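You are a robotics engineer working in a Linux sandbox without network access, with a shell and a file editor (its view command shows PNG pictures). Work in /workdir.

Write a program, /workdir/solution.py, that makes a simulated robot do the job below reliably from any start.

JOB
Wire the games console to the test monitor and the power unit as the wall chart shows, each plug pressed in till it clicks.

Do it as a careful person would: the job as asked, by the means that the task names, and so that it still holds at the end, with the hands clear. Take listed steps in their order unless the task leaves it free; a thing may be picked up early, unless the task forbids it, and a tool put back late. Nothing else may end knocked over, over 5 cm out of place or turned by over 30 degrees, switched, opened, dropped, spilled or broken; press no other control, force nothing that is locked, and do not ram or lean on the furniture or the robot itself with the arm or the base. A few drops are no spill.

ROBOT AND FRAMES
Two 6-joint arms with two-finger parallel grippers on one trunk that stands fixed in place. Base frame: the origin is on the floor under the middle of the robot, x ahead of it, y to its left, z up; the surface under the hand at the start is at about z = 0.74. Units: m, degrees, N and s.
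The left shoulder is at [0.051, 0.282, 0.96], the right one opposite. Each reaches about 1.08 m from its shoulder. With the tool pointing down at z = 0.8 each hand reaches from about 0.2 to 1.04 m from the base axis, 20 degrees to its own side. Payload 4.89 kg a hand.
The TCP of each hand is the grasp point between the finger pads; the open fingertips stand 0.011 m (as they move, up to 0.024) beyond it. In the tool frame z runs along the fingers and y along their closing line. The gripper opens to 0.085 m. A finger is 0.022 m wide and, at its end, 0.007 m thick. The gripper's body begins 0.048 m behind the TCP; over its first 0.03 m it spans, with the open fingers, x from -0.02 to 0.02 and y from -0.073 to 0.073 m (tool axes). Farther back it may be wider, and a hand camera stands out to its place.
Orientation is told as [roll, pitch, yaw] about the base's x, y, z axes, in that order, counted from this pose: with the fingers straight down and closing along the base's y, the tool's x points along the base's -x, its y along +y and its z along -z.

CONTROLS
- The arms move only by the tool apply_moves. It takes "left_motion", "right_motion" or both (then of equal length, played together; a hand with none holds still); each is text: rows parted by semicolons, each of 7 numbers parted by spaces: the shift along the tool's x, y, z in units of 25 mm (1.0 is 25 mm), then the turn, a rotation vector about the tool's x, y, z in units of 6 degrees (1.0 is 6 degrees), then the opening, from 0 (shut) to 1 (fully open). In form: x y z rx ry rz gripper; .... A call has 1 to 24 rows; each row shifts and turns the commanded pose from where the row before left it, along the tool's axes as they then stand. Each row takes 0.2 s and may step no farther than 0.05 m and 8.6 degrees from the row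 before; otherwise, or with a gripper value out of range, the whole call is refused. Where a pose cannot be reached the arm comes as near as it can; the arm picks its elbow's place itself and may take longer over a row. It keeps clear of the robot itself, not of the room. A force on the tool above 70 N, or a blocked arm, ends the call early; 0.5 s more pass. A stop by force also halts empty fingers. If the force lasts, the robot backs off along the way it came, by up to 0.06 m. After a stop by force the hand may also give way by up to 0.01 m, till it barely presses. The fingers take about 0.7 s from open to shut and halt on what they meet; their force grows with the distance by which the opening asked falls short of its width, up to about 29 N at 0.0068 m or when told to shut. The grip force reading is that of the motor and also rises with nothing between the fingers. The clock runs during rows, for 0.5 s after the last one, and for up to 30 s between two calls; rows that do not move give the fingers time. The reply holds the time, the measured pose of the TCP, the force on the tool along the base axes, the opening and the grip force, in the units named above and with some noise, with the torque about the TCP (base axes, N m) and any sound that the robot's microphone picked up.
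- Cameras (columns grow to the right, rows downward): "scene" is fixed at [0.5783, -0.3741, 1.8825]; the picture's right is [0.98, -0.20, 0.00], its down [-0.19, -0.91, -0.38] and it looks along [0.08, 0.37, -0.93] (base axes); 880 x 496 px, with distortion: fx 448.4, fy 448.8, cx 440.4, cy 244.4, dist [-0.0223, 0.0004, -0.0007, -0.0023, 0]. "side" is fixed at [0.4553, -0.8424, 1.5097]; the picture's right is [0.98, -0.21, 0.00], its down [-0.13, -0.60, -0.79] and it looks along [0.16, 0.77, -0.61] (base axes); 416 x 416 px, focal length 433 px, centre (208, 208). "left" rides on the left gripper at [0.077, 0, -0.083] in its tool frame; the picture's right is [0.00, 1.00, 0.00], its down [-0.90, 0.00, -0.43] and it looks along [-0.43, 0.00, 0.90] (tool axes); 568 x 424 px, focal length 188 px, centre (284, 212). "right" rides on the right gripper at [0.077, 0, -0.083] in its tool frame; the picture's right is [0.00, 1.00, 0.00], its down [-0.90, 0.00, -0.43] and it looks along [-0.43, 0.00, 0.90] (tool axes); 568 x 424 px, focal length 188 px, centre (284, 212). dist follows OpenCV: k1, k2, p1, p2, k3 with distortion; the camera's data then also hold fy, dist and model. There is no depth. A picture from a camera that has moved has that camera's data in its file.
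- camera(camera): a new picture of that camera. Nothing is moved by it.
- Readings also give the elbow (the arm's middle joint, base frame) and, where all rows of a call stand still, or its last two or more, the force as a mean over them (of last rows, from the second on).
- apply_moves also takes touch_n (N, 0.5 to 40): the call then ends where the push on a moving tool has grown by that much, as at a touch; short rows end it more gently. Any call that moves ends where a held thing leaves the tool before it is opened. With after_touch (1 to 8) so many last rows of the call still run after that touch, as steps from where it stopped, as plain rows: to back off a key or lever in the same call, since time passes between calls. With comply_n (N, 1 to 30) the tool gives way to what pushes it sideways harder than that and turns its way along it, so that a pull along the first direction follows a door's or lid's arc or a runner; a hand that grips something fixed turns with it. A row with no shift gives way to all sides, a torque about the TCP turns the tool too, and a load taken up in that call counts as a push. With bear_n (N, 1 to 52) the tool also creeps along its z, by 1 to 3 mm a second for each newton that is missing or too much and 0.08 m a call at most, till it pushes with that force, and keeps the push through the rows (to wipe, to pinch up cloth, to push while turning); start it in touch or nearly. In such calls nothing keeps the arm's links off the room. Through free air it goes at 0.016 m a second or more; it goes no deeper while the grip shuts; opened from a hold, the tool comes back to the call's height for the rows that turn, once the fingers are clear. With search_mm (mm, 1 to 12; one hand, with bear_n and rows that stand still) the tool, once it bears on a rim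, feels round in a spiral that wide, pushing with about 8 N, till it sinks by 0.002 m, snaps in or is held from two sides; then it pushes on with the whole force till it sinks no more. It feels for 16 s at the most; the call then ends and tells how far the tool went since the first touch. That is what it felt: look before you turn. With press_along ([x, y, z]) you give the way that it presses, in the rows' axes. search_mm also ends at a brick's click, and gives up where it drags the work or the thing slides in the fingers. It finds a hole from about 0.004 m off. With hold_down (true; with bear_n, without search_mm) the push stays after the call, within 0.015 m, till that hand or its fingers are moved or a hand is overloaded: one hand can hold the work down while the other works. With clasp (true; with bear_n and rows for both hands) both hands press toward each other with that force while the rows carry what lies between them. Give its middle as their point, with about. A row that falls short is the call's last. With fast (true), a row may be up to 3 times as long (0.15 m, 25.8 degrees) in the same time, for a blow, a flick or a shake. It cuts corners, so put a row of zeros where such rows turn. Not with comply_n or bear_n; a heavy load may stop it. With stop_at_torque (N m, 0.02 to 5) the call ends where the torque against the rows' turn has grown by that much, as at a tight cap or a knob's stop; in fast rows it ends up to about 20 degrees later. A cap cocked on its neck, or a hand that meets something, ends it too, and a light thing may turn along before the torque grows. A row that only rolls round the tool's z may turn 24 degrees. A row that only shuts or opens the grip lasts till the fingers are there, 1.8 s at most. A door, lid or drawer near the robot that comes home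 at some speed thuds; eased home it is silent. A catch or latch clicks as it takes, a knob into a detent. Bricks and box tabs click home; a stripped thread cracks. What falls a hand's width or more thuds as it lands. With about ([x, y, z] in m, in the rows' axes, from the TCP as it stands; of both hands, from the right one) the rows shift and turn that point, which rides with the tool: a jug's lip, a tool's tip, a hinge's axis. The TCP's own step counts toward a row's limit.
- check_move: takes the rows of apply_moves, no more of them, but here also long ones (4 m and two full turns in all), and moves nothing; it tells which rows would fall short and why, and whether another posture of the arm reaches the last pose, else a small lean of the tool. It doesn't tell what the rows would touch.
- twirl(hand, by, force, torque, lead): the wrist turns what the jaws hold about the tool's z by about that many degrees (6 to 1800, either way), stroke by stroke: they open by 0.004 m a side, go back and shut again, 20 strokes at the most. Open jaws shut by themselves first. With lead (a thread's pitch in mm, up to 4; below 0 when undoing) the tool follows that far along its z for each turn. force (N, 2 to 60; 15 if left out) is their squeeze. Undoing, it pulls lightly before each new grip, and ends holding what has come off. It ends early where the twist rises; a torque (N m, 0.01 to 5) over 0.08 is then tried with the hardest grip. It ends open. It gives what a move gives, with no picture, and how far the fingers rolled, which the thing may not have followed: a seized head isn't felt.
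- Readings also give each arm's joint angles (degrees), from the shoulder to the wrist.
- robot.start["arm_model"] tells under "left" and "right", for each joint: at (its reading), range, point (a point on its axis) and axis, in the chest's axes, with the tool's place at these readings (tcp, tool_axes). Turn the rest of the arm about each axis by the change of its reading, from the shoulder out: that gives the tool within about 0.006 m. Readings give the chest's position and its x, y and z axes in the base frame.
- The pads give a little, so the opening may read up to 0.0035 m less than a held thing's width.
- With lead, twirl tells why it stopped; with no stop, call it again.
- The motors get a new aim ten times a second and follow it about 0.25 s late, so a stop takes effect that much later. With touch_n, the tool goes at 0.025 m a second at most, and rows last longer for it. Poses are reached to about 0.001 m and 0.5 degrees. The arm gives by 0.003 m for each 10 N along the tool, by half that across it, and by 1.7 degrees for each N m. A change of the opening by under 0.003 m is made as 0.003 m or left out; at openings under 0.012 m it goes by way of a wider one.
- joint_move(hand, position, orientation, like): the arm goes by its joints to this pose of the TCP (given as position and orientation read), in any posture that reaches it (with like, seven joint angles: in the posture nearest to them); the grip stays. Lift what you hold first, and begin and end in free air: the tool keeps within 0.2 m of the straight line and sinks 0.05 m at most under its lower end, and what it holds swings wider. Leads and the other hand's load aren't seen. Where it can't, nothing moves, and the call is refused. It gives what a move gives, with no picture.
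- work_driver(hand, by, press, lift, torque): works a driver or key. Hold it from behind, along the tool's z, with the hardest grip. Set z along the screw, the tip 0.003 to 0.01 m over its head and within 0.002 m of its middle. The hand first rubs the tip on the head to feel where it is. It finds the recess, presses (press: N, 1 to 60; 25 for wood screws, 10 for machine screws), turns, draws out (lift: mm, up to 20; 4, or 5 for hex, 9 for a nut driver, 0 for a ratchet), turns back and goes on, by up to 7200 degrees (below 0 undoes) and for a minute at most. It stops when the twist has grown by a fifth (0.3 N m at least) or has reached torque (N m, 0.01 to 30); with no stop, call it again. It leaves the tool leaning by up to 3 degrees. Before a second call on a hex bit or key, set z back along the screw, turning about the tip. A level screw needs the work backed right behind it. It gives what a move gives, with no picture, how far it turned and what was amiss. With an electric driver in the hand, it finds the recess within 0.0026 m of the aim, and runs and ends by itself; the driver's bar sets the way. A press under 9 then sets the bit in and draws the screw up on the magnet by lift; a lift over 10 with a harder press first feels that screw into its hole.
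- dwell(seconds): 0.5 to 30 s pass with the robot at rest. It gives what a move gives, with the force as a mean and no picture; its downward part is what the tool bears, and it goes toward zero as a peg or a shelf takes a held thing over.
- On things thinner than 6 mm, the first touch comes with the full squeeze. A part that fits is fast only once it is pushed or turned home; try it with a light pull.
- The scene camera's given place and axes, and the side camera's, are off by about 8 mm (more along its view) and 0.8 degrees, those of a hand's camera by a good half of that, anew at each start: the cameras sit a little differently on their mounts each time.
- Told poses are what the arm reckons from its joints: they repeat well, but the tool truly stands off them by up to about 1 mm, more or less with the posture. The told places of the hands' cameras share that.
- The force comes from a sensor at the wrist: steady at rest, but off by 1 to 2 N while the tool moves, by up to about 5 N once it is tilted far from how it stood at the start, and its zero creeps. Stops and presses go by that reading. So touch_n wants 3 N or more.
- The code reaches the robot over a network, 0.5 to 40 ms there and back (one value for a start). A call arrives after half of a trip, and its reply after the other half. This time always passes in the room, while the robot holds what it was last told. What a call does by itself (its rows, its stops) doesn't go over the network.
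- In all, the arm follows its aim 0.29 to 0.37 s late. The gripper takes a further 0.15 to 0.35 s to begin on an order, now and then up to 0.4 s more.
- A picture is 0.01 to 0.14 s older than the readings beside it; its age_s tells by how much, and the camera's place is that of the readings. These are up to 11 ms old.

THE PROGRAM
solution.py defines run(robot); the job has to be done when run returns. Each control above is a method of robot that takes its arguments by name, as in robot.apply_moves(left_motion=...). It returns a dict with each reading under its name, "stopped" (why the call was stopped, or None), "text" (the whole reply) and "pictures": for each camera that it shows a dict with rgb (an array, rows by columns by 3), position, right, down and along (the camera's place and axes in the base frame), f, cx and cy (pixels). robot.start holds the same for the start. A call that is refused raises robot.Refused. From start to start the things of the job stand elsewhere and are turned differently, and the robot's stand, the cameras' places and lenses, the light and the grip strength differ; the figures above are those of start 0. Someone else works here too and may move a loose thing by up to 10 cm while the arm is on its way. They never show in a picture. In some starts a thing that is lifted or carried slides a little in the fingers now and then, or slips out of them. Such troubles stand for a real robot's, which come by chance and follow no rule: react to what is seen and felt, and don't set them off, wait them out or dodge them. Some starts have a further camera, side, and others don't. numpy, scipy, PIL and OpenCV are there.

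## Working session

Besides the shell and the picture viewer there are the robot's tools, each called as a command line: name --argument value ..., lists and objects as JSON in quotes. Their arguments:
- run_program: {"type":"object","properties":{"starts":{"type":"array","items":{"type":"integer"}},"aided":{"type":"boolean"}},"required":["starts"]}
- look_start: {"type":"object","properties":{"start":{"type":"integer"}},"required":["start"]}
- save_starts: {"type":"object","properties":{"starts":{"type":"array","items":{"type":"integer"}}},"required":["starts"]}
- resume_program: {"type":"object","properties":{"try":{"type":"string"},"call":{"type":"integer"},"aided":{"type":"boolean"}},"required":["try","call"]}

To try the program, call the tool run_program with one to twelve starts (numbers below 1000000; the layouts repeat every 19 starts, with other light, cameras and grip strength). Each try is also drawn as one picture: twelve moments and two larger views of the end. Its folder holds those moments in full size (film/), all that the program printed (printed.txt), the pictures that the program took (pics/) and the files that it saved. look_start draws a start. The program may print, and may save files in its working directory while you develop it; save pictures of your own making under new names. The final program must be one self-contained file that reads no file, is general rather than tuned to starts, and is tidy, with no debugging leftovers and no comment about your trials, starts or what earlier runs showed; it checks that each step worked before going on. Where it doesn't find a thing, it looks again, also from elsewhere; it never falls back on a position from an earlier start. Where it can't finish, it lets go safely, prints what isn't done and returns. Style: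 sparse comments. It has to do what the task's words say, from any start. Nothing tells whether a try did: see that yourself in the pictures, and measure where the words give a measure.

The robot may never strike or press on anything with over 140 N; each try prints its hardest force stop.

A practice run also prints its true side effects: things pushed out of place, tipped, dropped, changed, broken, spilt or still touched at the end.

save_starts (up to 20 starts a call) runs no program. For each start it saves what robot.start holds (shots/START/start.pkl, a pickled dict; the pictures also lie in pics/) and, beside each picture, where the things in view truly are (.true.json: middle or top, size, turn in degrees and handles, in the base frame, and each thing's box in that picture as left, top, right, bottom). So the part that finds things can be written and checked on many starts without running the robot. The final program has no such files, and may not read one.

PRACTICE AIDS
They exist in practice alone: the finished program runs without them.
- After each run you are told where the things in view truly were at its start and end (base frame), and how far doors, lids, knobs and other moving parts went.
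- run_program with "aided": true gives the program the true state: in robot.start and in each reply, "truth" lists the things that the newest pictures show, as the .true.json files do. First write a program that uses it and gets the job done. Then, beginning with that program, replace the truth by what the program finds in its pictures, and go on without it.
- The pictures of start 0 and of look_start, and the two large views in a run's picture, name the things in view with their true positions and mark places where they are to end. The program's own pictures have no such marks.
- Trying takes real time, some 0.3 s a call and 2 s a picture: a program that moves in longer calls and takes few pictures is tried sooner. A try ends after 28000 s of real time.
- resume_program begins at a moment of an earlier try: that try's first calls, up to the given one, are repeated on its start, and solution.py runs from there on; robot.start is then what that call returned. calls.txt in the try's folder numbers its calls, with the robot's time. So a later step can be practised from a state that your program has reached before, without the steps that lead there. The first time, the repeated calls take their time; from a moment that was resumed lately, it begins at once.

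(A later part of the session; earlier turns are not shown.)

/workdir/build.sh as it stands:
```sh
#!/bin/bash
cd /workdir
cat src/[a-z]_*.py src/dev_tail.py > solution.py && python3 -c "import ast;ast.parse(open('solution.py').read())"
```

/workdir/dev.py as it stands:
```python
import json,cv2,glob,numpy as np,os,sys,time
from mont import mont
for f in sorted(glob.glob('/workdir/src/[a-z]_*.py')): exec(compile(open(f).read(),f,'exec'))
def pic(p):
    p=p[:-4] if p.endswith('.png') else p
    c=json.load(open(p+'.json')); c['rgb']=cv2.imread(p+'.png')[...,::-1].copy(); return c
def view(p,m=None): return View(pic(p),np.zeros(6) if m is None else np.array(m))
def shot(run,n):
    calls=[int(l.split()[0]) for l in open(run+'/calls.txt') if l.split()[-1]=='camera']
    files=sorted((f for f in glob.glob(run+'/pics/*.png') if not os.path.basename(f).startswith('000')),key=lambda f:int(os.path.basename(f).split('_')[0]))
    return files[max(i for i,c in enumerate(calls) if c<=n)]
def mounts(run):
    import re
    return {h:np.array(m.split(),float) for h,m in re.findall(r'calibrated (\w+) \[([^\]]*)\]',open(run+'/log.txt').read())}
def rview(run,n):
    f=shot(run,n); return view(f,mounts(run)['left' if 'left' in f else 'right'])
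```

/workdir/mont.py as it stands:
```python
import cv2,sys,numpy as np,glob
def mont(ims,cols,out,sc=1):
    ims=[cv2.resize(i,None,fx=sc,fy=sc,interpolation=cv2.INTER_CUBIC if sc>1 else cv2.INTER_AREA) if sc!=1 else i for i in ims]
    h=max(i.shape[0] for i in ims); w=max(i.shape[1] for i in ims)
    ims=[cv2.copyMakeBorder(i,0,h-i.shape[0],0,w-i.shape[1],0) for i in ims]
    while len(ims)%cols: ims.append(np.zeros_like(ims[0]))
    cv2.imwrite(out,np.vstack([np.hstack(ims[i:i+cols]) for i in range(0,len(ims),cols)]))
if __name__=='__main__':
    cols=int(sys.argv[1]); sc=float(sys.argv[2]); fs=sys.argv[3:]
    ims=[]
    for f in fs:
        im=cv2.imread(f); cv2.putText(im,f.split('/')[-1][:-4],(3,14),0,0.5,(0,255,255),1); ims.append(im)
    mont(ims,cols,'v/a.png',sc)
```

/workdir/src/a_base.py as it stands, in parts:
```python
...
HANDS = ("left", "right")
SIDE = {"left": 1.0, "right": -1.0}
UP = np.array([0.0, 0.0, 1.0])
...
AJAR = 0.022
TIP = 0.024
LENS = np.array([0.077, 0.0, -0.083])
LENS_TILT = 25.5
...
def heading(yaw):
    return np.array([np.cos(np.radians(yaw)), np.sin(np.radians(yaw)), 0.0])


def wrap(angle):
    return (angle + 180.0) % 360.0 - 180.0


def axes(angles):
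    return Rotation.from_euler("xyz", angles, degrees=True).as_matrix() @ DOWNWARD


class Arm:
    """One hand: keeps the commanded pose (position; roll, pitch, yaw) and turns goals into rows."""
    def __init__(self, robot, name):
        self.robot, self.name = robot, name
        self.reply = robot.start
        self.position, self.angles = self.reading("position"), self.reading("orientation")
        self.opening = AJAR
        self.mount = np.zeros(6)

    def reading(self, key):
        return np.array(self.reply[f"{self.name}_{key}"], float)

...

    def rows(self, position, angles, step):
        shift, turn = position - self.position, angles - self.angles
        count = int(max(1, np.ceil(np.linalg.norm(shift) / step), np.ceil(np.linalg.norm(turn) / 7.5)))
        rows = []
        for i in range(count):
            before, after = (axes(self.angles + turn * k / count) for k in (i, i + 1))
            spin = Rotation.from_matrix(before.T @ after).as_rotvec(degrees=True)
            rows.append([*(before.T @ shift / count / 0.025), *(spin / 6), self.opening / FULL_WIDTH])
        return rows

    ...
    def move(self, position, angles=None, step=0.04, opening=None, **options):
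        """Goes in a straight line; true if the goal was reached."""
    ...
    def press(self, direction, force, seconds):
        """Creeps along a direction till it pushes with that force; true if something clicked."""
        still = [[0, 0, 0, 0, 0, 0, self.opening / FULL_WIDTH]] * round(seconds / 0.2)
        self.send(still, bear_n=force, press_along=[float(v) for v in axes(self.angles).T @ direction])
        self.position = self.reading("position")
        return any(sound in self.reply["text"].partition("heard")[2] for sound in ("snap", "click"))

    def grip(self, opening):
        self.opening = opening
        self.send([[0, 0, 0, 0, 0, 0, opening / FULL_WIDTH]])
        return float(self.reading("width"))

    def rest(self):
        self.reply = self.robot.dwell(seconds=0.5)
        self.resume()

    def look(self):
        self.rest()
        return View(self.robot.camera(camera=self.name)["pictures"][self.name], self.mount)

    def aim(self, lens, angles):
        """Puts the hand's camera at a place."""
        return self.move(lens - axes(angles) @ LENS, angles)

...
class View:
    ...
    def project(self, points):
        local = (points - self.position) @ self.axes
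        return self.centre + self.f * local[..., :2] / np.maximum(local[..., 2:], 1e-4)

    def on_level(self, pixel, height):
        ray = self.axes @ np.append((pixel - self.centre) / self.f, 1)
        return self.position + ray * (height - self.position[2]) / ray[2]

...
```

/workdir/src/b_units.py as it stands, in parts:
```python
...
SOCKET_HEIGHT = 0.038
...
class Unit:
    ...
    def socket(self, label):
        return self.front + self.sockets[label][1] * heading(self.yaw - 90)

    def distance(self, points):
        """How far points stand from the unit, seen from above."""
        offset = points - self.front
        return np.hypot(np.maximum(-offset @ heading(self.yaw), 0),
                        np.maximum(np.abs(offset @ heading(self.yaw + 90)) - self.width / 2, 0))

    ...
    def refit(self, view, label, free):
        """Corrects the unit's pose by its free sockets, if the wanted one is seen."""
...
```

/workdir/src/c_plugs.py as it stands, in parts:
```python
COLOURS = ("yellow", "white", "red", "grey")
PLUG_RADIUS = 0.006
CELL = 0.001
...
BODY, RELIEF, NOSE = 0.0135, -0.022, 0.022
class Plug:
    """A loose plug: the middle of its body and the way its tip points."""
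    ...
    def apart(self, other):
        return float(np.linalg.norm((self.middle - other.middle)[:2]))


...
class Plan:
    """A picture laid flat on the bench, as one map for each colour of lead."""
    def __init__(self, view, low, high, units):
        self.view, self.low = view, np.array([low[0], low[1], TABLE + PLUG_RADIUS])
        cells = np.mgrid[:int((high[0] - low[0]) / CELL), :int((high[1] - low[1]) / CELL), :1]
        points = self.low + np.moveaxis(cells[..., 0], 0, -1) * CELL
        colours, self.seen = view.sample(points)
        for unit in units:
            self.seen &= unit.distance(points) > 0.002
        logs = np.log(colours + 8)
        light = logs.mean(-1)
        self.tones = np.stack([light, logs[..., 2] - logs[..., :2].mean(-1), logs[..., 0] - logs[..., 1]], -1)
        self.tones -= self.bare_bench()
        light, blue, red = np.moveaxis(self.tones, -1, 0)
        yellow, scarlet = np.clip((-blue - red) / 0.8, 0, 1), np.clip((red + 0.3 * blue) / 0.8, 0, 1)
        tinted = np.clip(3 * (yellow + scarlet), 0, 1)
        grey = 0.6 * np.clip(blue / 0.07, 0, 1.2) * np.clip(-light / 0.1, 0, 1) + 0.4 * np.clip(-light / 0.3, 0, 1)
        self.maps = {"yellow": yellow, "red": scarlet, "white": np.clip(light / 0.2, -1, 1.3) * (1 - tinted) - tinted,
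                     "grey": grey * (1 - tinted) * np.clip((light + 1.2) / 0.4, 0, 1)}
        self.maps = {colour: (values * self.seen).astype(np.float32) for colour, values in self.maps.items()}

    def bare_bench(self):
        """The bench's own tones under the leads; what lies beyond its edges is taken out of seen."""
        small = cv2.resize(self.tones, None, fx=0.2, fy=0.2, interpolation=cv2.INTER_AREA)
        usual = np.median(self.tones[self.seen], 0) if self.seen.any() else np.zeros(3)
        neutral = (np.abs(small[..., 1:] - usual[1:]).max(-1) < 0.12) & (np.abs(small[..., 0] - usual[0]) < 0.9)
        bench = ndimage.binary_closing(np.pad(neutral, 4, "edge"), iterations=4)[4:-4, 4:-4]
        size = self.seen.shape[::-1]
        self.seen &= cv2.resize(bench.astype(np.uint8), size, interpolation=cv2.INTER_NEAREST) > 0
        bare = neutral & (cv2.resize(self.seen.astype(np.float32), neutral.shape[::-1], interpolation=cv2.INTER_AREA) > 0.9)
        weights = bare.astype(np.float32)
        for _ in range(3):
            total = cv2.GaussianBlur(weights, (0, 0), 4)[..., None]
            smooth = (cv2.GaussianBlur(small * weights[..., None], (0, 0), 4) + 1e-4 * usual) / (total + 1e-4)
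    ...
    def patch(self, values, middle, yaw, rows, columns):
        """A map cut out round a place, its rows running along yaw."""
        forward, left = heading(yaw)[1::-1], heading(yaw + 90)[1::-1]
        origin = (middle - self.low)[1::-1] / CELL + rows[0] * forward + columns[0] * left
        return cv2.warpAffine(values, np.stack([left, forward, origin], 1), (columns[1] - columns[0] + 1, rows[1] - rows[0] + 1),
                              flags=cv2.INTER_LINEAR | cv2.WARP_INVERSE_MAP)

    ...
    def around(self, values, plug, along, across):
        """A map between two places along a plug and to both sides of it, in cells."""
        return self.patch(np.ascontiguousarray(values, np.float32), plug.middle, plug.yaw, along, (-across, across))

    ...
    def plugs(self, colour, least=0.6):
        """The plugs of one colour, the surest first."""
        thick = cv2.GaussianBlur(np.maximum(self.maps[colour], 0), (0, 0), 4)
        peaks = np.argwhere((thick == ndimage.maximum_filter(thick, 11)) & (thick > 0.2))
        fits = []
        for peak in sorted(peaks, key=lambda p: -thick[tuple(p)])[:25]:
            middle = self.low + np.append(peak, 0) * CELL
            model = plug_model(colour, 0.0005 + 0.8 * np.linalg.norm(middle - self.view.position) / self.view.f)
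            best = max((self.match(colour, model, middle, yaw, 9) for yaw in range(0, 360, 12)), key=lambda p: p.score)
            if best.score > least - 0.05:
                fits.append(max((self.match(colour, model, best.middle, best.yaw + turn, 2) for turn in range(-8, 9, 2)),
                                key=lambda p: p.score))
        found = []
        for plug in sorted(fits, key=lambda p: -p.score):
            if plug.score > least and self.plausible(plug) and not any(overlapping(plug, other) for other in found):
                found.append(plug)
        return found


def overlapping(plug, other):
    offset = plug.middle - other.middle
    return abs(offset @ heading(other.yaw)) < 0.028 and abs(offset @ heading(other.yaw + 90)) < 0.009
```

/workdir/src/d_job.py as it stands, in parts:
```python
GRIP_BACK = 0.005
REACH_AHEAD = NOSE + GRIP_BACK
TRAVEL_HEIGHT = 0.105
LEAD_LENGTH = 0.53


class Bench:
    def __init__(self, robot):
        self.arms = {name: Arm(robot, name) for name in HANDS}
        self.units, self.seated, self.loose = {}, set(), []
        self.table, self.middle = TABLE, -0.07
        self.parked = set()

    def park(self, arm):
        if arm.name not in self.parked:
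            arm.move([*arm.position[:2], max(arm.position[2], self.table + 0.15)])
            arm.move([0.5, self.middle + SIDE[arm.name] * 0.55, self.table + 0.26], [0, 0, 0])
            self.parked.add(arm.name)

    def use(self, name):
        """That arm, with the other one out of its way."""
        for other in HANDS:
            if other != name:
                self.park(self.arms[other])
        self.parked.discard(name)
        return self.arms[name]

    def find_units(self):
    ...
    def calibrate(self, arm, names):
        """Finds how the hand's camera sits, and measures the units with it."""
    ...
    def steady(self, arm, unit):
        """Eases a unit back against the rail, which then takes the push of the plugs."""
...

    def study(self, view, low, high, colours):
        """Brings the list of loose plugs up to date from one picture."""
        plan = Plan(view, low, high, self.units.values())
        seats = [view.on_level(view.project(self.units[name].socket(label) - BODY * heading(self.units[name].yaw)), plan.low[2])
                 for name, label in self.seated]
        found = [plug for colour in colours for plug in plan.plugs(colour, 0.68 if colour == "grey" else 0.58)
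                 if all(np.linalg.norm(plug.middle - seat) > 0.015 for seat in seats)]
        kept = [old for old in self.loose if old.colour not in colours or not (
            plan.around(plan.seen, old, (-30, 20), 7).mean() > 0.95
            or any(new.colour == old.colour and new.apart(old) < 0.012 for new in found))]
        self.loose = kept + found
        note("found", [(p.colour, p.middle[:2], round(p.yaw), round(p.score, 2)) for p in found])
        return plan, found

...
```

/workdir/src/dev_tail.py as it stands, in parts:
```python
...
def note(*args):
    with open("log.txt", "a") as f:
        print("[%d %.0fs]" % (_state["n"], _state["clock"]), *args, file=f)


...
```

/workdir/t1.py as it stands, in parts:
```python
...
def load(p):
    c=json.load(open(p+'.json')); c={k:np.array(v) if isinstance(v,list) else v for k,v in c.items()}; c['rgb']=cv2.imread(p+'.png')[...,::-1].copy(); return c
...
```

View /workdir/v/a.png

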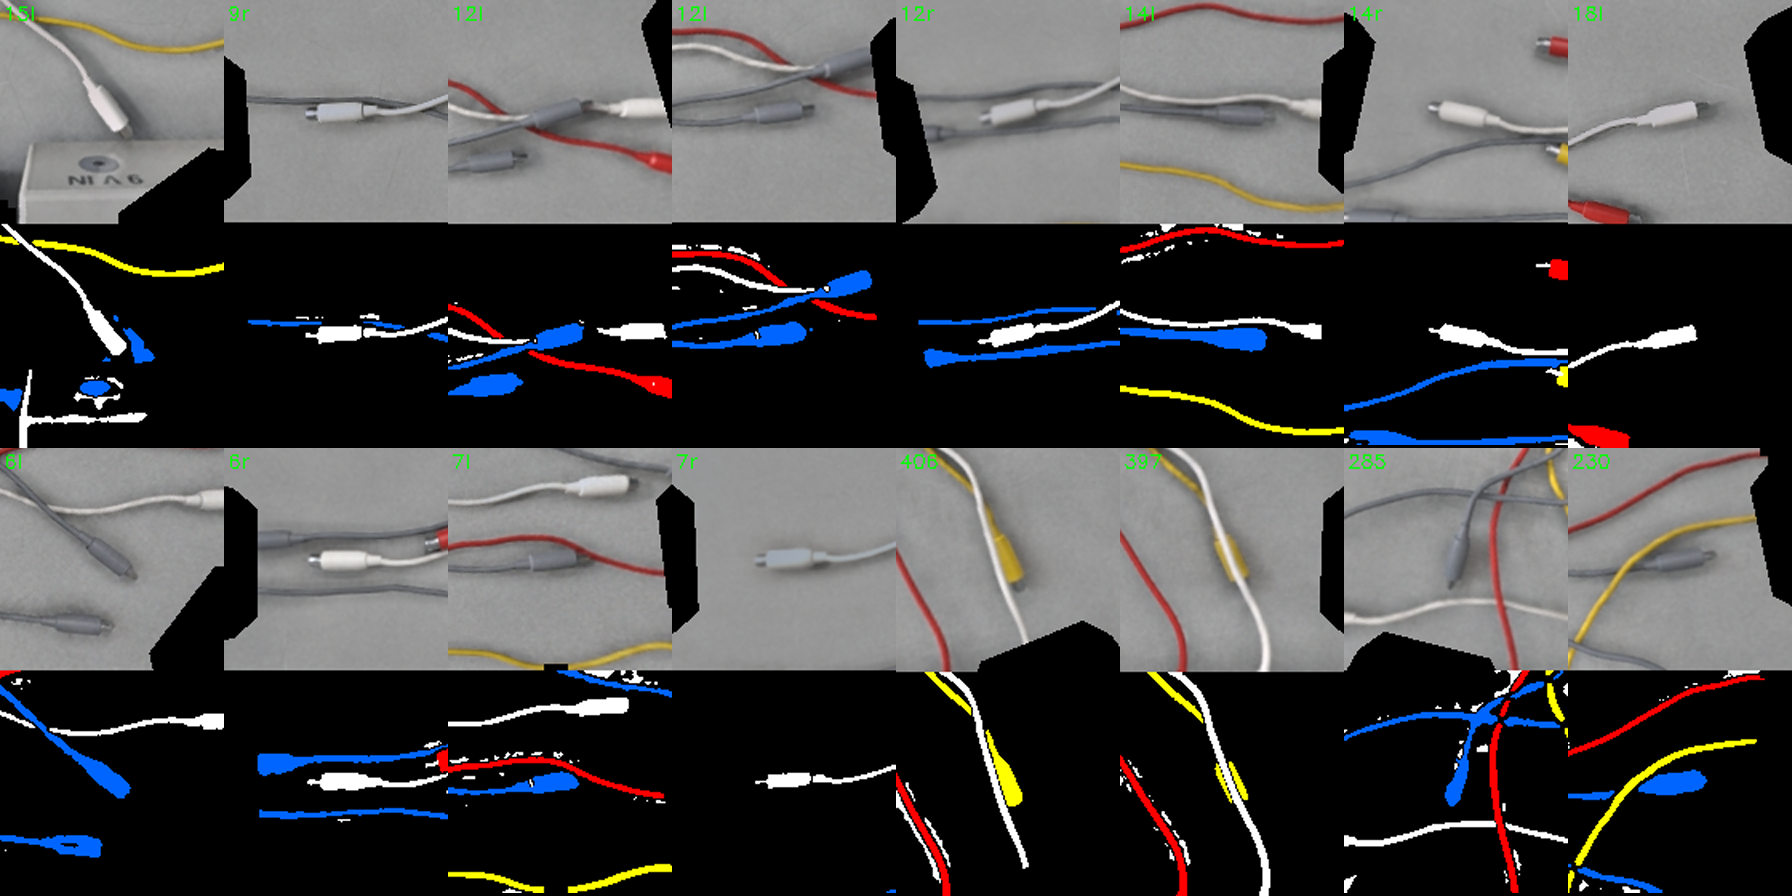

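```bash
cd /workdir && python3 - <<'E'
s=open('src/a_base.py').read()
s=s.replace('''        self.mount = np.zeros(6)
''','''        self.mount = np.zeros(6)
        self.shoulder = np.add(robot.start["chest position"], robot.start["arm_model"][name]["point"][0])
''')
s=s.replace('''    def rows(self, position''','''    def bearing(self, wrist):
        """The direction of the arm's plane when its wrist is at a place."""
        x, y, _ = wrist - self.shoulder
        return np.degrees(np.arctan2(y, x) + SIDE[self.name] * np.arcsin(min(1, WRIST_ASIDE / np.hypot(x, y))))

    def reaches(self, position, angles=(0, 0, 0), spare=0.012):
        fingers = axes(angles)[:, 2]
        wrist = position - HAND_LENGTH * fingers
        across = heading(self.bearing(wrist) + 90)
        link = np.cross(fingers, across)
        span = wrist - WRIST_LINK * link / np.linalg.norm(link) - self.shoulder
        return np.linalg.norm(span - (span @ across) * across) < ARM_LENGTH - spare

    def nearest_yaw(self, position, yaw):
        """The yaw, or the nearest one that the last joint allows there."""
        middle = self.bearing(position)
        return middle + float(np.clip(wrap(yaw - middle), -165, 165))

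    def rows(self, position''')
s=s.replace('''LENS = np.array''','''ARM_LENGTH, WRIST_ASIDE, WRIST_LINK, HAND_LENGTH = 0.817, 0.127, 0.1, 0.242
LENS = np.array''')
open('src/a_base.py','w').write(s)

s=open('src/c_plugs.py').read()
s=s.replace('''        self.maps = {colour: (values * self.seen).astype(np.float32) for colour, values in self.maps.items()}
''','''        self.maps = {colour: (values * self.seen).astype(np.float32) for colour, values in self.maps.items()}
        disc = cv2.getStructuringElement(cv2.MORPH_ELLIPSE, (11, 11))
        ridge = cv2.morphologyEx(light.astype(np.float32), cv2.MORPH_TOPHAT, disc)
        masks = {"yellow": yellow > 0.5, "red": scarlet > 0.5, "grey": cv2.GaussianBlur(self.maps["grey"], (0, 0), 1) > 0.55,
                 "white": (self.maps["white"] > 0.2) & ((ridge > 0.14) | (light > 0.14))}
        self.masks = {colour: ndimage.binary_opening(mask & self.seen, np.ones((2, 2))) for colour, mask in masks.items()}
        self.anything = np.any(list(self.masks.values()), 0)
        for colour, values in self.maps.items():
            hidden = ndimage.binary_dilation(self.foreign(colour))
            self.maps[colour] = np.where(hidden, cv2.morphologyEx(values, cv2.MORPH_CLOSE, disc), values)

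    def foreign(self, colour):
        return np.any([mask for other, mask in self.masks.items() if other != colour], 0)
''')
s=s.replace('''def overlapping(''','''    def covered(self, plug):
        """Whether another lead runs over the plug."""
        return self.around(self.foreign(plug.colour), plug, (-17, 12), 3).sum() > 14

    def neighbours(self, plug):
        """How much of other leads lies in the fingers' way, on the plug's right and left."""
        beside = self.around(self.anything, plug, (-18, 10), 15).sum(0)
        near = self.around(self.foreign(plug.colour), plug, (-18, 10), 15).sum(0)
        return beside[:6].sum() + near[6:15].sum(), beside[-6:].sum() + near[16:-6].sum()

    def cord(self, plug, step=0.005):
        """Places along a plug's cord, each with the way that leads back to the plug."""
        own = cv2.GaussianBlur(self.masks[plug.colour].astype(np.float32), (0, 0), 1.5)
        spot, spots = Plug(plug.colour, plug.middle + RELIEF * heading(plug.yaw), plug.yaw, 0), []
        while len(spots) < 30:
            ways = [(self.patch(own, spot.middle, spot.yaw + turn, (-16, -2), (0, 0)).mean() - abs(turn) / 400, turn)
                    for turn in range(-28, 29, 4)]
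            fit, turn = max(ways)
            if fit < 0.15:
                break
            spot = Plug(plug.colour, spot.middle - step * heading(spot.yaw + turn), spot.yaw + turn, fit)
            spots.append(spot)
        return spots

    def clutter(self, spot):
        """How much besides the cord itself lies where the fingers would pinch it."""
        others = self.around(self.anything | ~self.seen, spot, (-14, 14), 17)
        others[:, 12:23] = self.around(self.foreign(spot.colour), spot, (-14, 14), 5)
        return others.sum()

    def room(self, points):
        """The distance from places to the nearest lead or edge."""
        free = ndimage.distance_transform_edt(np.pad(self.seen & ~self.anything, 1))[1:-1, 1:-1] * CELL
        return ndimage.map_coordinates(free, np.moveaxis((points - self.low)[..., :2] / CELL, -1, 0), order=0)


def overlapping(''').replace('''        return found


    def covered''','''        return found

    def covered''')
open('src/c_plugs.py','w').write(s)

s=open('src/d_job.py').read()
head=s[:s.index("    def study(self")]
head=head.replace('''LEAD_LENGTH = 0.53
''','''LEAD_LENGTH = 0.53
UNIT_HEIGHT = 0.066
# The ajar gripper's half width, and the height over its fingertips.
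GRIPPER_SHAPE = ((0.018, 0), (0.025, 0.005), (0.025, 0.04), (0.044, 0.047), (0.049, 0.057), (0.053, 0.066), (0.058, 0.08))
PHONO = {"VIDEO": "yellow", "L": "white", "R": "red"}
''').replace('''        self.parked = set()
''','''        self.parked = set()
        self.partner = self.spare = None
''')
open('src/d_job.py','w').write(head+'''    def study(self, view, centre, half, colours):
        """Brings the list of loose plugs up to date from one picture."""
        plan = Plan(view, centre[:2] - half, centre[:2] + half, self.units.values())
        seats = [view.on_level(view.project(self.units[name].socket(label) - BODY * heading(self.units[name].yaw)), plan.low[2])
                 for name, label in self.seated]
        found = [plug for colour in colours for plug in plan.plugs(colour, 0.68 if colour == "grey" else 0.58)
                 if all(np.linalg.norm(plug.middle - seat) > 0.015 for seat in seats)]
        kept = [old for old in self.loose if old.colour not in colours or not (
            plan.around(plan.seen, old, (-30, 20), 7).mean() > 0.95
            or any(new.colour == old.colour and overlapping(new, old) for new in found))]
        self.loose = kept + found
        note("found", [(p.colour[0], p.middle[:2].round(3), round(p.yaw), round(p.score, 2)) for p in found])
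        return plan, found

    def survey(self, arm, aside, colours=COLOURS, height=0.3, back=0.18):
        """Looks down on a strip of the bench, so far to the left of its middle."""
        side = SIDE[arm.name]
        centre = np.array([np.mean([unit.front[0] for unit in self.units.values()]) - back, self.middle + aside, self.table + height])
        arm.move([*arm.position[:2], max(arm.position[2], self.table + TRAVEL_HEIGHT)])
        arm.aim(centre + (0, -0.02 * side, 0), [0, 0, 90 * side])
        return self.study(arm.look(), centre, np.array([0.25, 0.2]), colours)

    def known(self, colour):
        """The surest plugs of a colour, as many as are still loose."""
        count = sum(unit.sockets[label][0] == colour and (unit.name, label) not in self.seated
                    for unit in self.units.values() for label in unit.sockets)
        return sorted((p for p in self.loose if p.colour == colour), key=lambda p: -p.score)[:count], count

    def end(self, colour, side):
        """The loose plug of a colour that lies farthest to one side, if it can be told."""
        plugs, count = self.known(colour)
        plug = max(plugs, key=lambda p: side * p.middle[1], default=None)
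        if plug and (len(plugs) == count or side * (plug.middle[1] - self.middle) > 0):
            return plug
        return None

    def search(self, choose, colour, side):
        """What choose picks from the known plugs; the bench is looked over till it picks one."""
        views = [(side * aside, 0.3, 0.18) for aside in (0.26, 0.06, -0.12, -0.29)]
        views += [(side * aside, 0.24, back) for aside in (0.33, 0.18, 0.03, -0.12, -0.3) for back in (0.1, 0.27)]
        for aside, height, back in views:
            if choose():
                break
            self.survey(self.use("left" if aside > 0 else "right"), aside, [colour], height, back)
        return choose()

    def look_at(self, arm, plug, aside=0.0):
        over = plug.middle + 0.02 * heading(plug.yaw) + aside * heading(plug.yaw + 90) + 0.1 * UP
        arm.move([*arm.position[:2], max(arm.position[2], self.table + TRAVEL_HEIGHT)], opening=AJAR)
        arm.move(over, [0, 0, arm.nearest_yaw(over, plug.yaw)])
        return arm.look()

    def inspect(self, arm, plug):
        """The plug as seen from close above, with the plan of that picture; or None."""
        for _ in range(3):
            self.loose = [p for p in self.loose if p is not plug]
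            plan, found = self.study(self.look_at(arm, plug), plug.middle, 0.17, COLOURS)
            found = [p for p in found if p.colour == plug.colour]
            if not found:
                break
            plug, expected = min(found, key=plug.apart), plug
            if plug.apart(expected) < 0.02 and abs(wrap(plug.yaw - expected.yaw)) < 25:
                return plug, plan
        return None, None

    def overhung(self, arm, plug, plan):
        """Whether another lead lies or hangs over the plug; seen from its side, a hanging one covers it."""
        right, left = plan.neighbours(plug)
        note("neighbours", round(right), round(left), "covered", plan.covered(plug))
        if plan.covered(plug):
            return True
        for amount, aside in ((right, -0.045), (left, 0.045)):
            if amount > 25:
                view = self.look_at(arm, plug, aside)
                if Plan(view, plug.middle - 0.07, plug.middle + 0.07, self.units.values()).covered(plug):
                    return True
        return False

    def lean(self, place, yaw, most):
        """The least roll with which the gripper clears the units and seated plugs there, or None."""
        shape = np.array([(x, side * y, -z) for x in (-0.016, 0, 0.016) for side in (-1, 1) for y, z in GRIPPER_SHAPE])
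        posts = [self.units[name].socket(label) - out * heading(self.units[name].yaw)
                 for name, label in self.seated for out in (0.005, 0.02, 0.035)]
        for roll in sorted(range(-most, most + 1, 4), key=abs):
            points = np.append(place[:2], self.table) + shape @ axes([roll, 0, yaw]).T
            points = points[points[:, 2] < self.table + UNIT_HEIGHT + 0.003]
            low = points[points[:, 2] < self.table + SOCKET_HEIGHT + 0.012]
            if (all(unit.distance(points).min() > 0.003 for unit in self.units.values())
                    and all(np.linalg.norm((low - post)[:, :2], axis=1).min() > 0.012 for post in posts)):
                return roll
        return None

    def pinch(self, arm, place, yaw, roll, opening, lift):
        """Comes down till the fingertips touch and shuts; gives their height at the touch and the width."""
        angles = [roll, 0, arm.nearest_yaw(place, yaw)]
        up = -axes(angles)[:, 2]
        corner = (opening / 2 + 0.007) * np.sin(np.radians(abs(roll)))
        floor = np.append(place[:2], self.table + PLUG_RADIUS) + (TIP + (corner - PLUG_RADIUS) / up[2]) * up
        arm.move(floor + 0.075 * up, angles, opening=opening)
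        arm.rest()
        arm.move(floor + 0.045 * up, angles)
        if arm.move(floor + 0.008 * up, step=0.005, touch_n=5):
            arm.move(floor - 0.008 * up, step=0.002, touch_n=4)
        touch = (arm.position - floor) @ up
        if touch > 0.0075:
            note("blocked at", touch)
            return touch, 0.0
        arm.move(floor + (touch + (lift if touch < 0.002 else 0.0003)) * up, angles)
        width = arm.grip(0)
        note("pinched", "roll", roll, "touch %.4f width %.4f" % (touch, width))
        return touch, width

    def let_go(self, arm):
        arm.grip(AJAR)
        arm.move(arm.position - 0.02 * axes(arm.angles)[:, 2])
        arm.move([*arm.position[:2], self.table + TRAVEL_HEIGHT])

    def carry(self, arm, position, angles=None):
        """Moves the held lead; false if it caught on something or was lost."""
        arrived = arm.move(position, angles, step=0.02, touch_n=6)
        if not arrived:
            note("carry ended", arm.reply["stopped"], arm.position - position, arm.reading("ft_force"), arm.reading("width"))
        return arrived and arm.reading("width") > 0.002

    def take(self, arm, plug, roll, crowded):
        """Picks a plug up; gives how far its axis lies beyond the TCP, or None."""
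        lift = 0.0003 if roll else 0.002
        touch, width = self.pinch(arm, plug.middle - GRIP_BACK * heading(plug.yaw), plug.yaw, roll, 0.017 if crowded or roll else AJAR, lift)
        height = touch + 0.0003 if touch >= 0.002 else lift
        if width > 0.0127 and touch < 0.002:
            # A cord beside the plug is in the jaws too: pinch above it.
            arm.grip(0.019)
            arm.move(arm.position + (0.0043 - height) * UP)
            height, width = 0.0043, arm.grip(0)
            note("pinched higher", width)
        if not 0.0105 < width < 0.0127:
            self.let_go(arm)
            return None
        self.loose.remove(plug)
        self.carry(arm, arm.position - 0.02 * heading(plug.yaw) + 0.004 * UP)
        return height + TIP - PLUG_RADIUS

    def pull_out(self, arm, plug, plan):
        """Draws a plug that cannot be pinched into the open by its cord; gives where to expect it."""
        spots = [(plan.clutter(spot) + 2 * i, spot, self.lean(spot.middle, spot.yaw, 8)) for i, spot in enumerate(plan.cord(plug))]
        spots = [s for s in spots[2:] if s[2] is not None and arm.reaches(s[1].middle + TIP * UP)]
        if not spots:
            note("no place on the cord")
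            return plug
        cost, spot, roll = min(spots, key=lambda s: s[0])
        note("pulling out", plug.colour, "at", spot.middle, spot.yaw, "cost", cost, "of", len(spots))
        _, width = self.pinch(arm, spot.middle, spot.yaw, roll, 0.016, 0.0003)
        if 0.002 < width < 0.006:
            away = max(0, 0.1 - min(unit.distance(spot.middle) for unit in self.units.values()))
            shift = -(min(spot.apart(plug), 0.1) + 0.015) * heading(spot.yaw) - (away, 0, 0)
            self.carry(arm, arm.position + 0.008 * UP)
            self.carry(arm, arm.position + shift)
            self.loose.remove(plug)
            plug = Plug(plug.colour, spot.middle + shift + spot.apart(plug) * heading(spot.yaw), spot.yaw, plug.score)
            self.loose.append(plug)
        self.let_go(arm)
        return plug

    def lay_down(self, arm, colour, taker):
        """Lays the held plug on a free place that the taker reaches; gives where to expect it."""
        front = min(unit.front[0] for unit in self.units.values())
        over = np.array([front - 0.1, arm.position[1], self.table + TRAVEL_HEIGHT + 0.02])
        while not taker.reaches(over) and abs(over[1] - taker.shoulder[1]) > 0.1:
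            over[1] += 0.02 * SIDE[taker.name]
        self.carry(arm, [*arm.position[:2], self.table + TRAVEL_HEIGHT])
        self.carry(arm, over, [0, 0, np.clip(arm.angles[2], -60, 60)])
        plan = Plan(arm.look(), arm.position - 0.25, arm.position + 0.25, self.units.values())
        grid = np.mgrid[-0.2:0.05:0.01, -0.16:0.16:0.01].reshape(2, -1).T + arm.position[:2]
        places = np.array([(x, y, self.table + PLUG_RADIUS) for x, y in grid])
        worth = np.minimum(plan.room(places), 0.035) - 0.08 * np.linalg.norm((places - arm.position)[:, :2], axis=1)
        worth -= [place[0] > front - 0.1 or not (arm.reaches(place) and taker.reaches(place + 0.1 * UP, spare=0.04)) for place in places]
        place = places[np.argmax(worth)]
        note("laying down", colour, place, worth.max())
        self.carry(arm, place + 0.05 * UP)
        arm.move(arm.position - 0.032 * UP, step=0.004, touch_n=4)
        arm.move(arm.position + 0.001 * UP)
        plug = Plug(colour, np.append(arm.position[:2], place[2]), wrap(arm.angles[2]), 0.8)
        self.loose.append(plug)
        self.let_go(arm)
        return plug

    def stance(self, unit, label, side):
        """The hand for a socket, and the roll that it needs to get there."""
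        home = unit.socket(label) + 0.02 * UP
        for hand in sorted(HANDS, key=lambda h: -side * SIDE[h]):
            for roll in range(0, 25, 4):
                angles = [-SIDE[hand] * roll, 0, unit.yaw]
                if self.arms[hand].reaches(home, angles):
                    return hand, angles[0]
        return "left" if home[1] > 0 else "right", -np.sign(home[1]) * 24

    def sight(self, arm, unit, label):
        """Measures a socket again with the plug in the hand."""
        free = [name for name in unit.sockets if (unit.name, name) not in self.seated]
        for aside in (0.06, 0.085, -0.06):
            spot = unit.socket(label) - 0.05 * heading(unit.yaw) + aside * SIDE[arm.name] * heading(unit.yaw + 90)
            if not self.carry(arm, [*spot[:2], self.table + TRAVEL_HEIGHT - 0.01], [0, 0, unit.yaw]):
                return False
            before = unit.socket(label)
            if unit.refit(arm.look(), label, free):
                note("socket", unit.name, label, unit.socket(label), (unit.socket(label) - before) * 1000, round(unit.yaw, 1))
                return True
        return False

    def seat(self, arm, unit, label, roll, drop):
        """Presses the held plug into a socket; true once it has clicked."""
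        self.carry(arm, [*arm.position[:2], self.table + TRAVEL_HEIGHT - 0.01])
        if not self.sight(arm, unit, label):
            return False
        forward, angles = heading(unit.yaw), [roll, 0, unit.yaw]
        up = -axes(angles)[:, 2]
        mouth = unit.socket(label) - REACH_AHEAD * forward + drop * up
        if not (self.carry(arm, mouth - 0.012 * forward + 0.03 * up, angles) and self.carry(arm, mouth - 0.009 * forward)):
            return False
        for rise in (0, 0.0017, -0.0017):
            line = mouth + rise * up
            arm.rest()
            arm.move(line - 0.006 * forward, angles)
            if arm.reading("width") < 0.009 or arm.move(line + 0.014 * forward, step=0.001, touch_n=4):
                note("no touch")
                break
            touch = arm.position
            clicked = arm.press(forward, 25, 1.6)
            frame = np.array([forward, np.cross(up, forward), up]) * 1000
            note("pressed", rise, "touch", (frame @ (touch - mouth)).round(1), "travel", (frame @ (arm.position - touch)).round(1), clicked, arm.reading("ft_force"))
            if not clicked and (arm.position - touch) @ forward > 0.002:
                clicked = arm.press(forward, 45, 1.6)
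                note("harder", "travel", (frame @ (arm.position - touch)).round(1), clicked, arm.reading("ft_force"))
            if clicked:
                arm.rest()
                arm.move(arm.position - 0.0005 * forward)
                self.let_go(arm)
                self.seated.add((unit.name, label))
                return True
            arm.move(mouth - 0.009 * forward, angles)
        arm.move(mouth - 0.02 * forward, angles)
        return False

    def far_greys(self):
        plugs = [p for p in self.loose if p.colour == "grey" and p.middle[1] < self.middle + 0.02]
        return sorted(plugs, key=lambda p: -p.score)[:2]

    def tug(self, arm, plug):
        """Draws the held grey plug to the left till its other end is seen to follow."""
        other, self.partner, self.spare = self.arms["right"], None, None
        self.parked.discard("right")

        def far_ends():
            self.survey(other, -0.26, ["grey"])
            if len(self.far_greys()) < 2:
                self.survey(other, -0.12, ["grey"])
            return self.far_greys()

        before = far_ends()
        self.carry(arm, arm.position + 0.015 * UP)
        for pull in (0.08, 0.04, 0.04):
            if not before or not self.carry(arm, arm.position + (0, pull, 0)):
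                break
            after = far_ends()
            shifts = [min(p.apart(q) for q in before) for p in after]
            spans = [np.linalg.norm((p.middle - arm.position)[:2]) for p in after]
            note("tug", np.round(shifts, 3), np.round(spans, 3))
            moved = [p for p, shift, span in zip(after, shifts, spans) if shift > max(0.02, max(shifts) / 2) and span < LEAD_LENGTH + 0.02]
            if len(moved) == 1 and len(after) <= len(before):
                self.partner, self.spare = moved[0], next((p for p in after if p is not moved[0]), None)
                break
        self.park(other)
        return self.partner is not None

    def follow(self):
        """The far grey plug that is the tugged lead's, if the two can still be told apart."""
        def strays(plugs, expected):
            return min([0.06] + [p.apart(expected) for p in plugs]) if expected else 0.06
        plugs = self.far_greys()
        fits = sorted([(strays([p], self.partner) + strays([q for q in plugs if q is not p], self.spare), i) for i, p in enumerate(plugs)]
                      + [(0.08 + strays(plugs, self.spare), -1)])
        if fits[0][1] < 0 or fits[0][0] > 0.1 or fits[1][0] - fits[0][0] < 0.015:
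            return None
        return plugs[fits[0][1]]

    def connect(self, name, label, side, choose=None, in_hand=None, patient=False):
        """Gets a plug into a socket; when patient, it leaves one that lies under another lead for later."""
        unit = self.units[name]
        colour = unit.sockets[label][0]
        choose = choose or (lambda: self.end(colour, side))
        awkward = False
        for _ in range(8):
            if (name, label) in self.seated:
                break
            hand, roll = self.stance(unit, label, side)
            plug = self.search(choose, colour, side)
            if plug is None:
                break
            over = plug.middle + 0.02 * heading(plug.yaw) + 0.1 * UP
            arm = self.use(hand if self.arms[hand].reaches(over) else HANDS[hand == "left"])
            note("== ", name, label, hand, roll, "by", arm.name)
            plug, plan = self.inspect(arm, plug)
            if plug is None or choose() is not plug:
                continue
            lean = self.lean(plug.middle - GRIP_BACK * heading(plug.yaw), plug.yaw, 16)
            if awkward or lean is None or self.overhung(arm, plug, plan):
                if patient:
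                    break
                moved, awkward = self.pull_out(arm, plug, plan), False
            else:
                drop = self.take(arm, plug, lean, max(plan.neighbours(plug)) > 25)
                if drop is None:
                    awkward = True
                    continue
                if lean == 0 and arm.name == hand and (not in_hand or in_hand(arm, plug)) and self.seat(arm, unit, label, roll, drop):
                    break
                if arm.reading("width") < 0.002:
                    note("LOST")
                    self.let_go(arm)
                    continue
                moved = self.lay_down(arm, colour, self.arms[hand])
            if choose == self.follow:
                self.partner = moved
        return (name, label) in self.seated

    def shaded(self, name, label, side):
        """How much the cord from a socket would hang over other loose plugs."""
        unit = self.units[name]
        colour = unit.sockets[label][0]
        path = [unit.socket(label) - out * heading(unit.yaw) - side * aside * heading(unit.yaw + 90)
                for out, aside in ((0.02, 0), (0.05, 0), (0.08, 0.01), (0.11, 0.03), (0.13, 0.06), (0.15, 0.1))]
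        gaps = [min(np.linalg.norm((p.middle - point)[:2]) for point in path) for p in self.loose if p.colour != colour]
        return sum(np.exp(-(gap / 0.035) ** 2) for gap in gaps)

    def wire_phono(self, name, side):
        waiting = [label for label in PHONO if (name, label) not in self.seated]
        for patient in (True, False):
            todo, waiting = waiting, []
            while todo:
                label = min(todo, key=lambda l: self.shaded(name, l, side) + side * self.units[name].socket(l)[1])
                todo.remove(label)
                if not self.connect(name, label, side, patient=patient and bool(todo or waiting)):
                    waiting.append(label)

    def wire_supply(self):
        if not self.connect("console", "9 V", 1, in_hand=self.tug):
            return
        if not self.connect("power unit", "9 V", -1, choose=self.follow):
            return
        self.connect("monitor", "12 V", 1)
        self.connect("power unit", "12 V", -1)


def run(robot):
    bench = Bench(robot)
    bench.find_units()
    bench.calibrate(bench.use("left"), ("console", "monitor"))
    bench.steady(bench.arms["left"], bench.units["console"])
    bench.calibrate(bench.use("right"), ("monitor", "power unit"))
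    for name in ("monitor", "power unit"):
        bench.steady(bench.arms["right"], bench.units[name])
    console, power = bench.units["console"], bench.units["power unit"]
    bench.middle = (console.front[1] + console.width / 2 + power.front[1] - power.width / 2) / 2
    for hand in ("left", "right"):
        arm = bench.use(hand)
        for aside in (0.14, 0.29):
            bench.survey(arm, SIDE[hand] * aside)
    for _ in range(2):
        bench.wire_phono("monitor", -1)
        bench.wire_supply()
        bench.wire_phono("console", 1)
    for arm in bench.arms.values():
        bench.park(arm)
    print(len(bench.seated), "seated")
''')
E
./build.sh; python3 - <<'E'
from dev import *
import pickle
class R: start=pickle.load(open('shots/5/start.pkl','rb'))
a=Arm(R,'left'); b=Arm(R,'right')
print(a.bearing(a.position),b.bearing(b.position))
for p in ([0.799,-0.142,0.822],[0.7953,-0.151,0.8124],[0.797,-0.154,0.808]):
    print([s for s in np.arange(-0.02,0.03,0.002) if a.reaches(np.array(p),spare=s)][-1])
for n,c in ((406,(0.76,0.204)),(397,(0.76,0.204)),(285,(0.747,-0.154)),(230,(0.66,0.023))):
    c=np.array(c); t=time.time(); P=Plan(rview('runs/014_start5',n),c-0.17,c+0.17,[])
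    for col in COLOURS:
        for p in P.plugs(col,0.6): print(n,col,p.middle.round(3),p.yaw,round(p.score,2),P.covered(p),np.round(P.neighbours(p)),[int(P.clutter(s)) for s in P.cord(p)][::2])
    print(time.time()-t)
E
```

```text
-9.585577628213148 -3.0507142102579667
-0.010000000000000009
-0.012000000000000007
-0.014000000000000005
406 yellow [0.76  0.204 0.746] 22.0 0.92 False [119.   0.] [113]
406 red [0.878 0.164 0.746] -2.0 0.74 False [ 7. 22.] [133, 91, 31, 0, 0, 0, 0, 0, 0, 0, 0, 0, 0, 0, 0]
406 grey [0.875 0.045 0.746] -2.0 0.71 False [24. 43.] [30, 3, 0, 8, 35, 35, 28, 0]
1.7649013996124268
397 yellow [0.759 0.204 0.746] 32.0 0.81 True [64. 30.] []
397 white [0.863 0.223 0.746] -2.0 0.62 False [15.  6.] [90, 7, 0, 0, 0, 0, 25, 83, 136, 108, 47, 1, 38, 85, 115]
397 red [0.865 0.172 0.746] 0.0 0.76 False [12. 11.] [55, 5, 0, 0, 0, 0, 0, 0, 0, 0, 0, 0, 0, 0, 0]
1.9951863288879395
285 white [ 0.783 -0.243  0.746] -92.0 0.74 False [0. 0.] [54, 147, 168, 80, 12, 25, 37, 39, 140, 150, 130, 32, 0, 0, 0]
285 grey [ 0.748 -0.154  0.746] -16.0 0.78 False [0. 0.] [104, 173, 187, 127, 142, 158, 199, 222, 217]
2.4379730224609375
230 grey [0.66  0.022 0.746] 100.0 0.82 False [ 0. 57.] []
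2.1546709537506104
```

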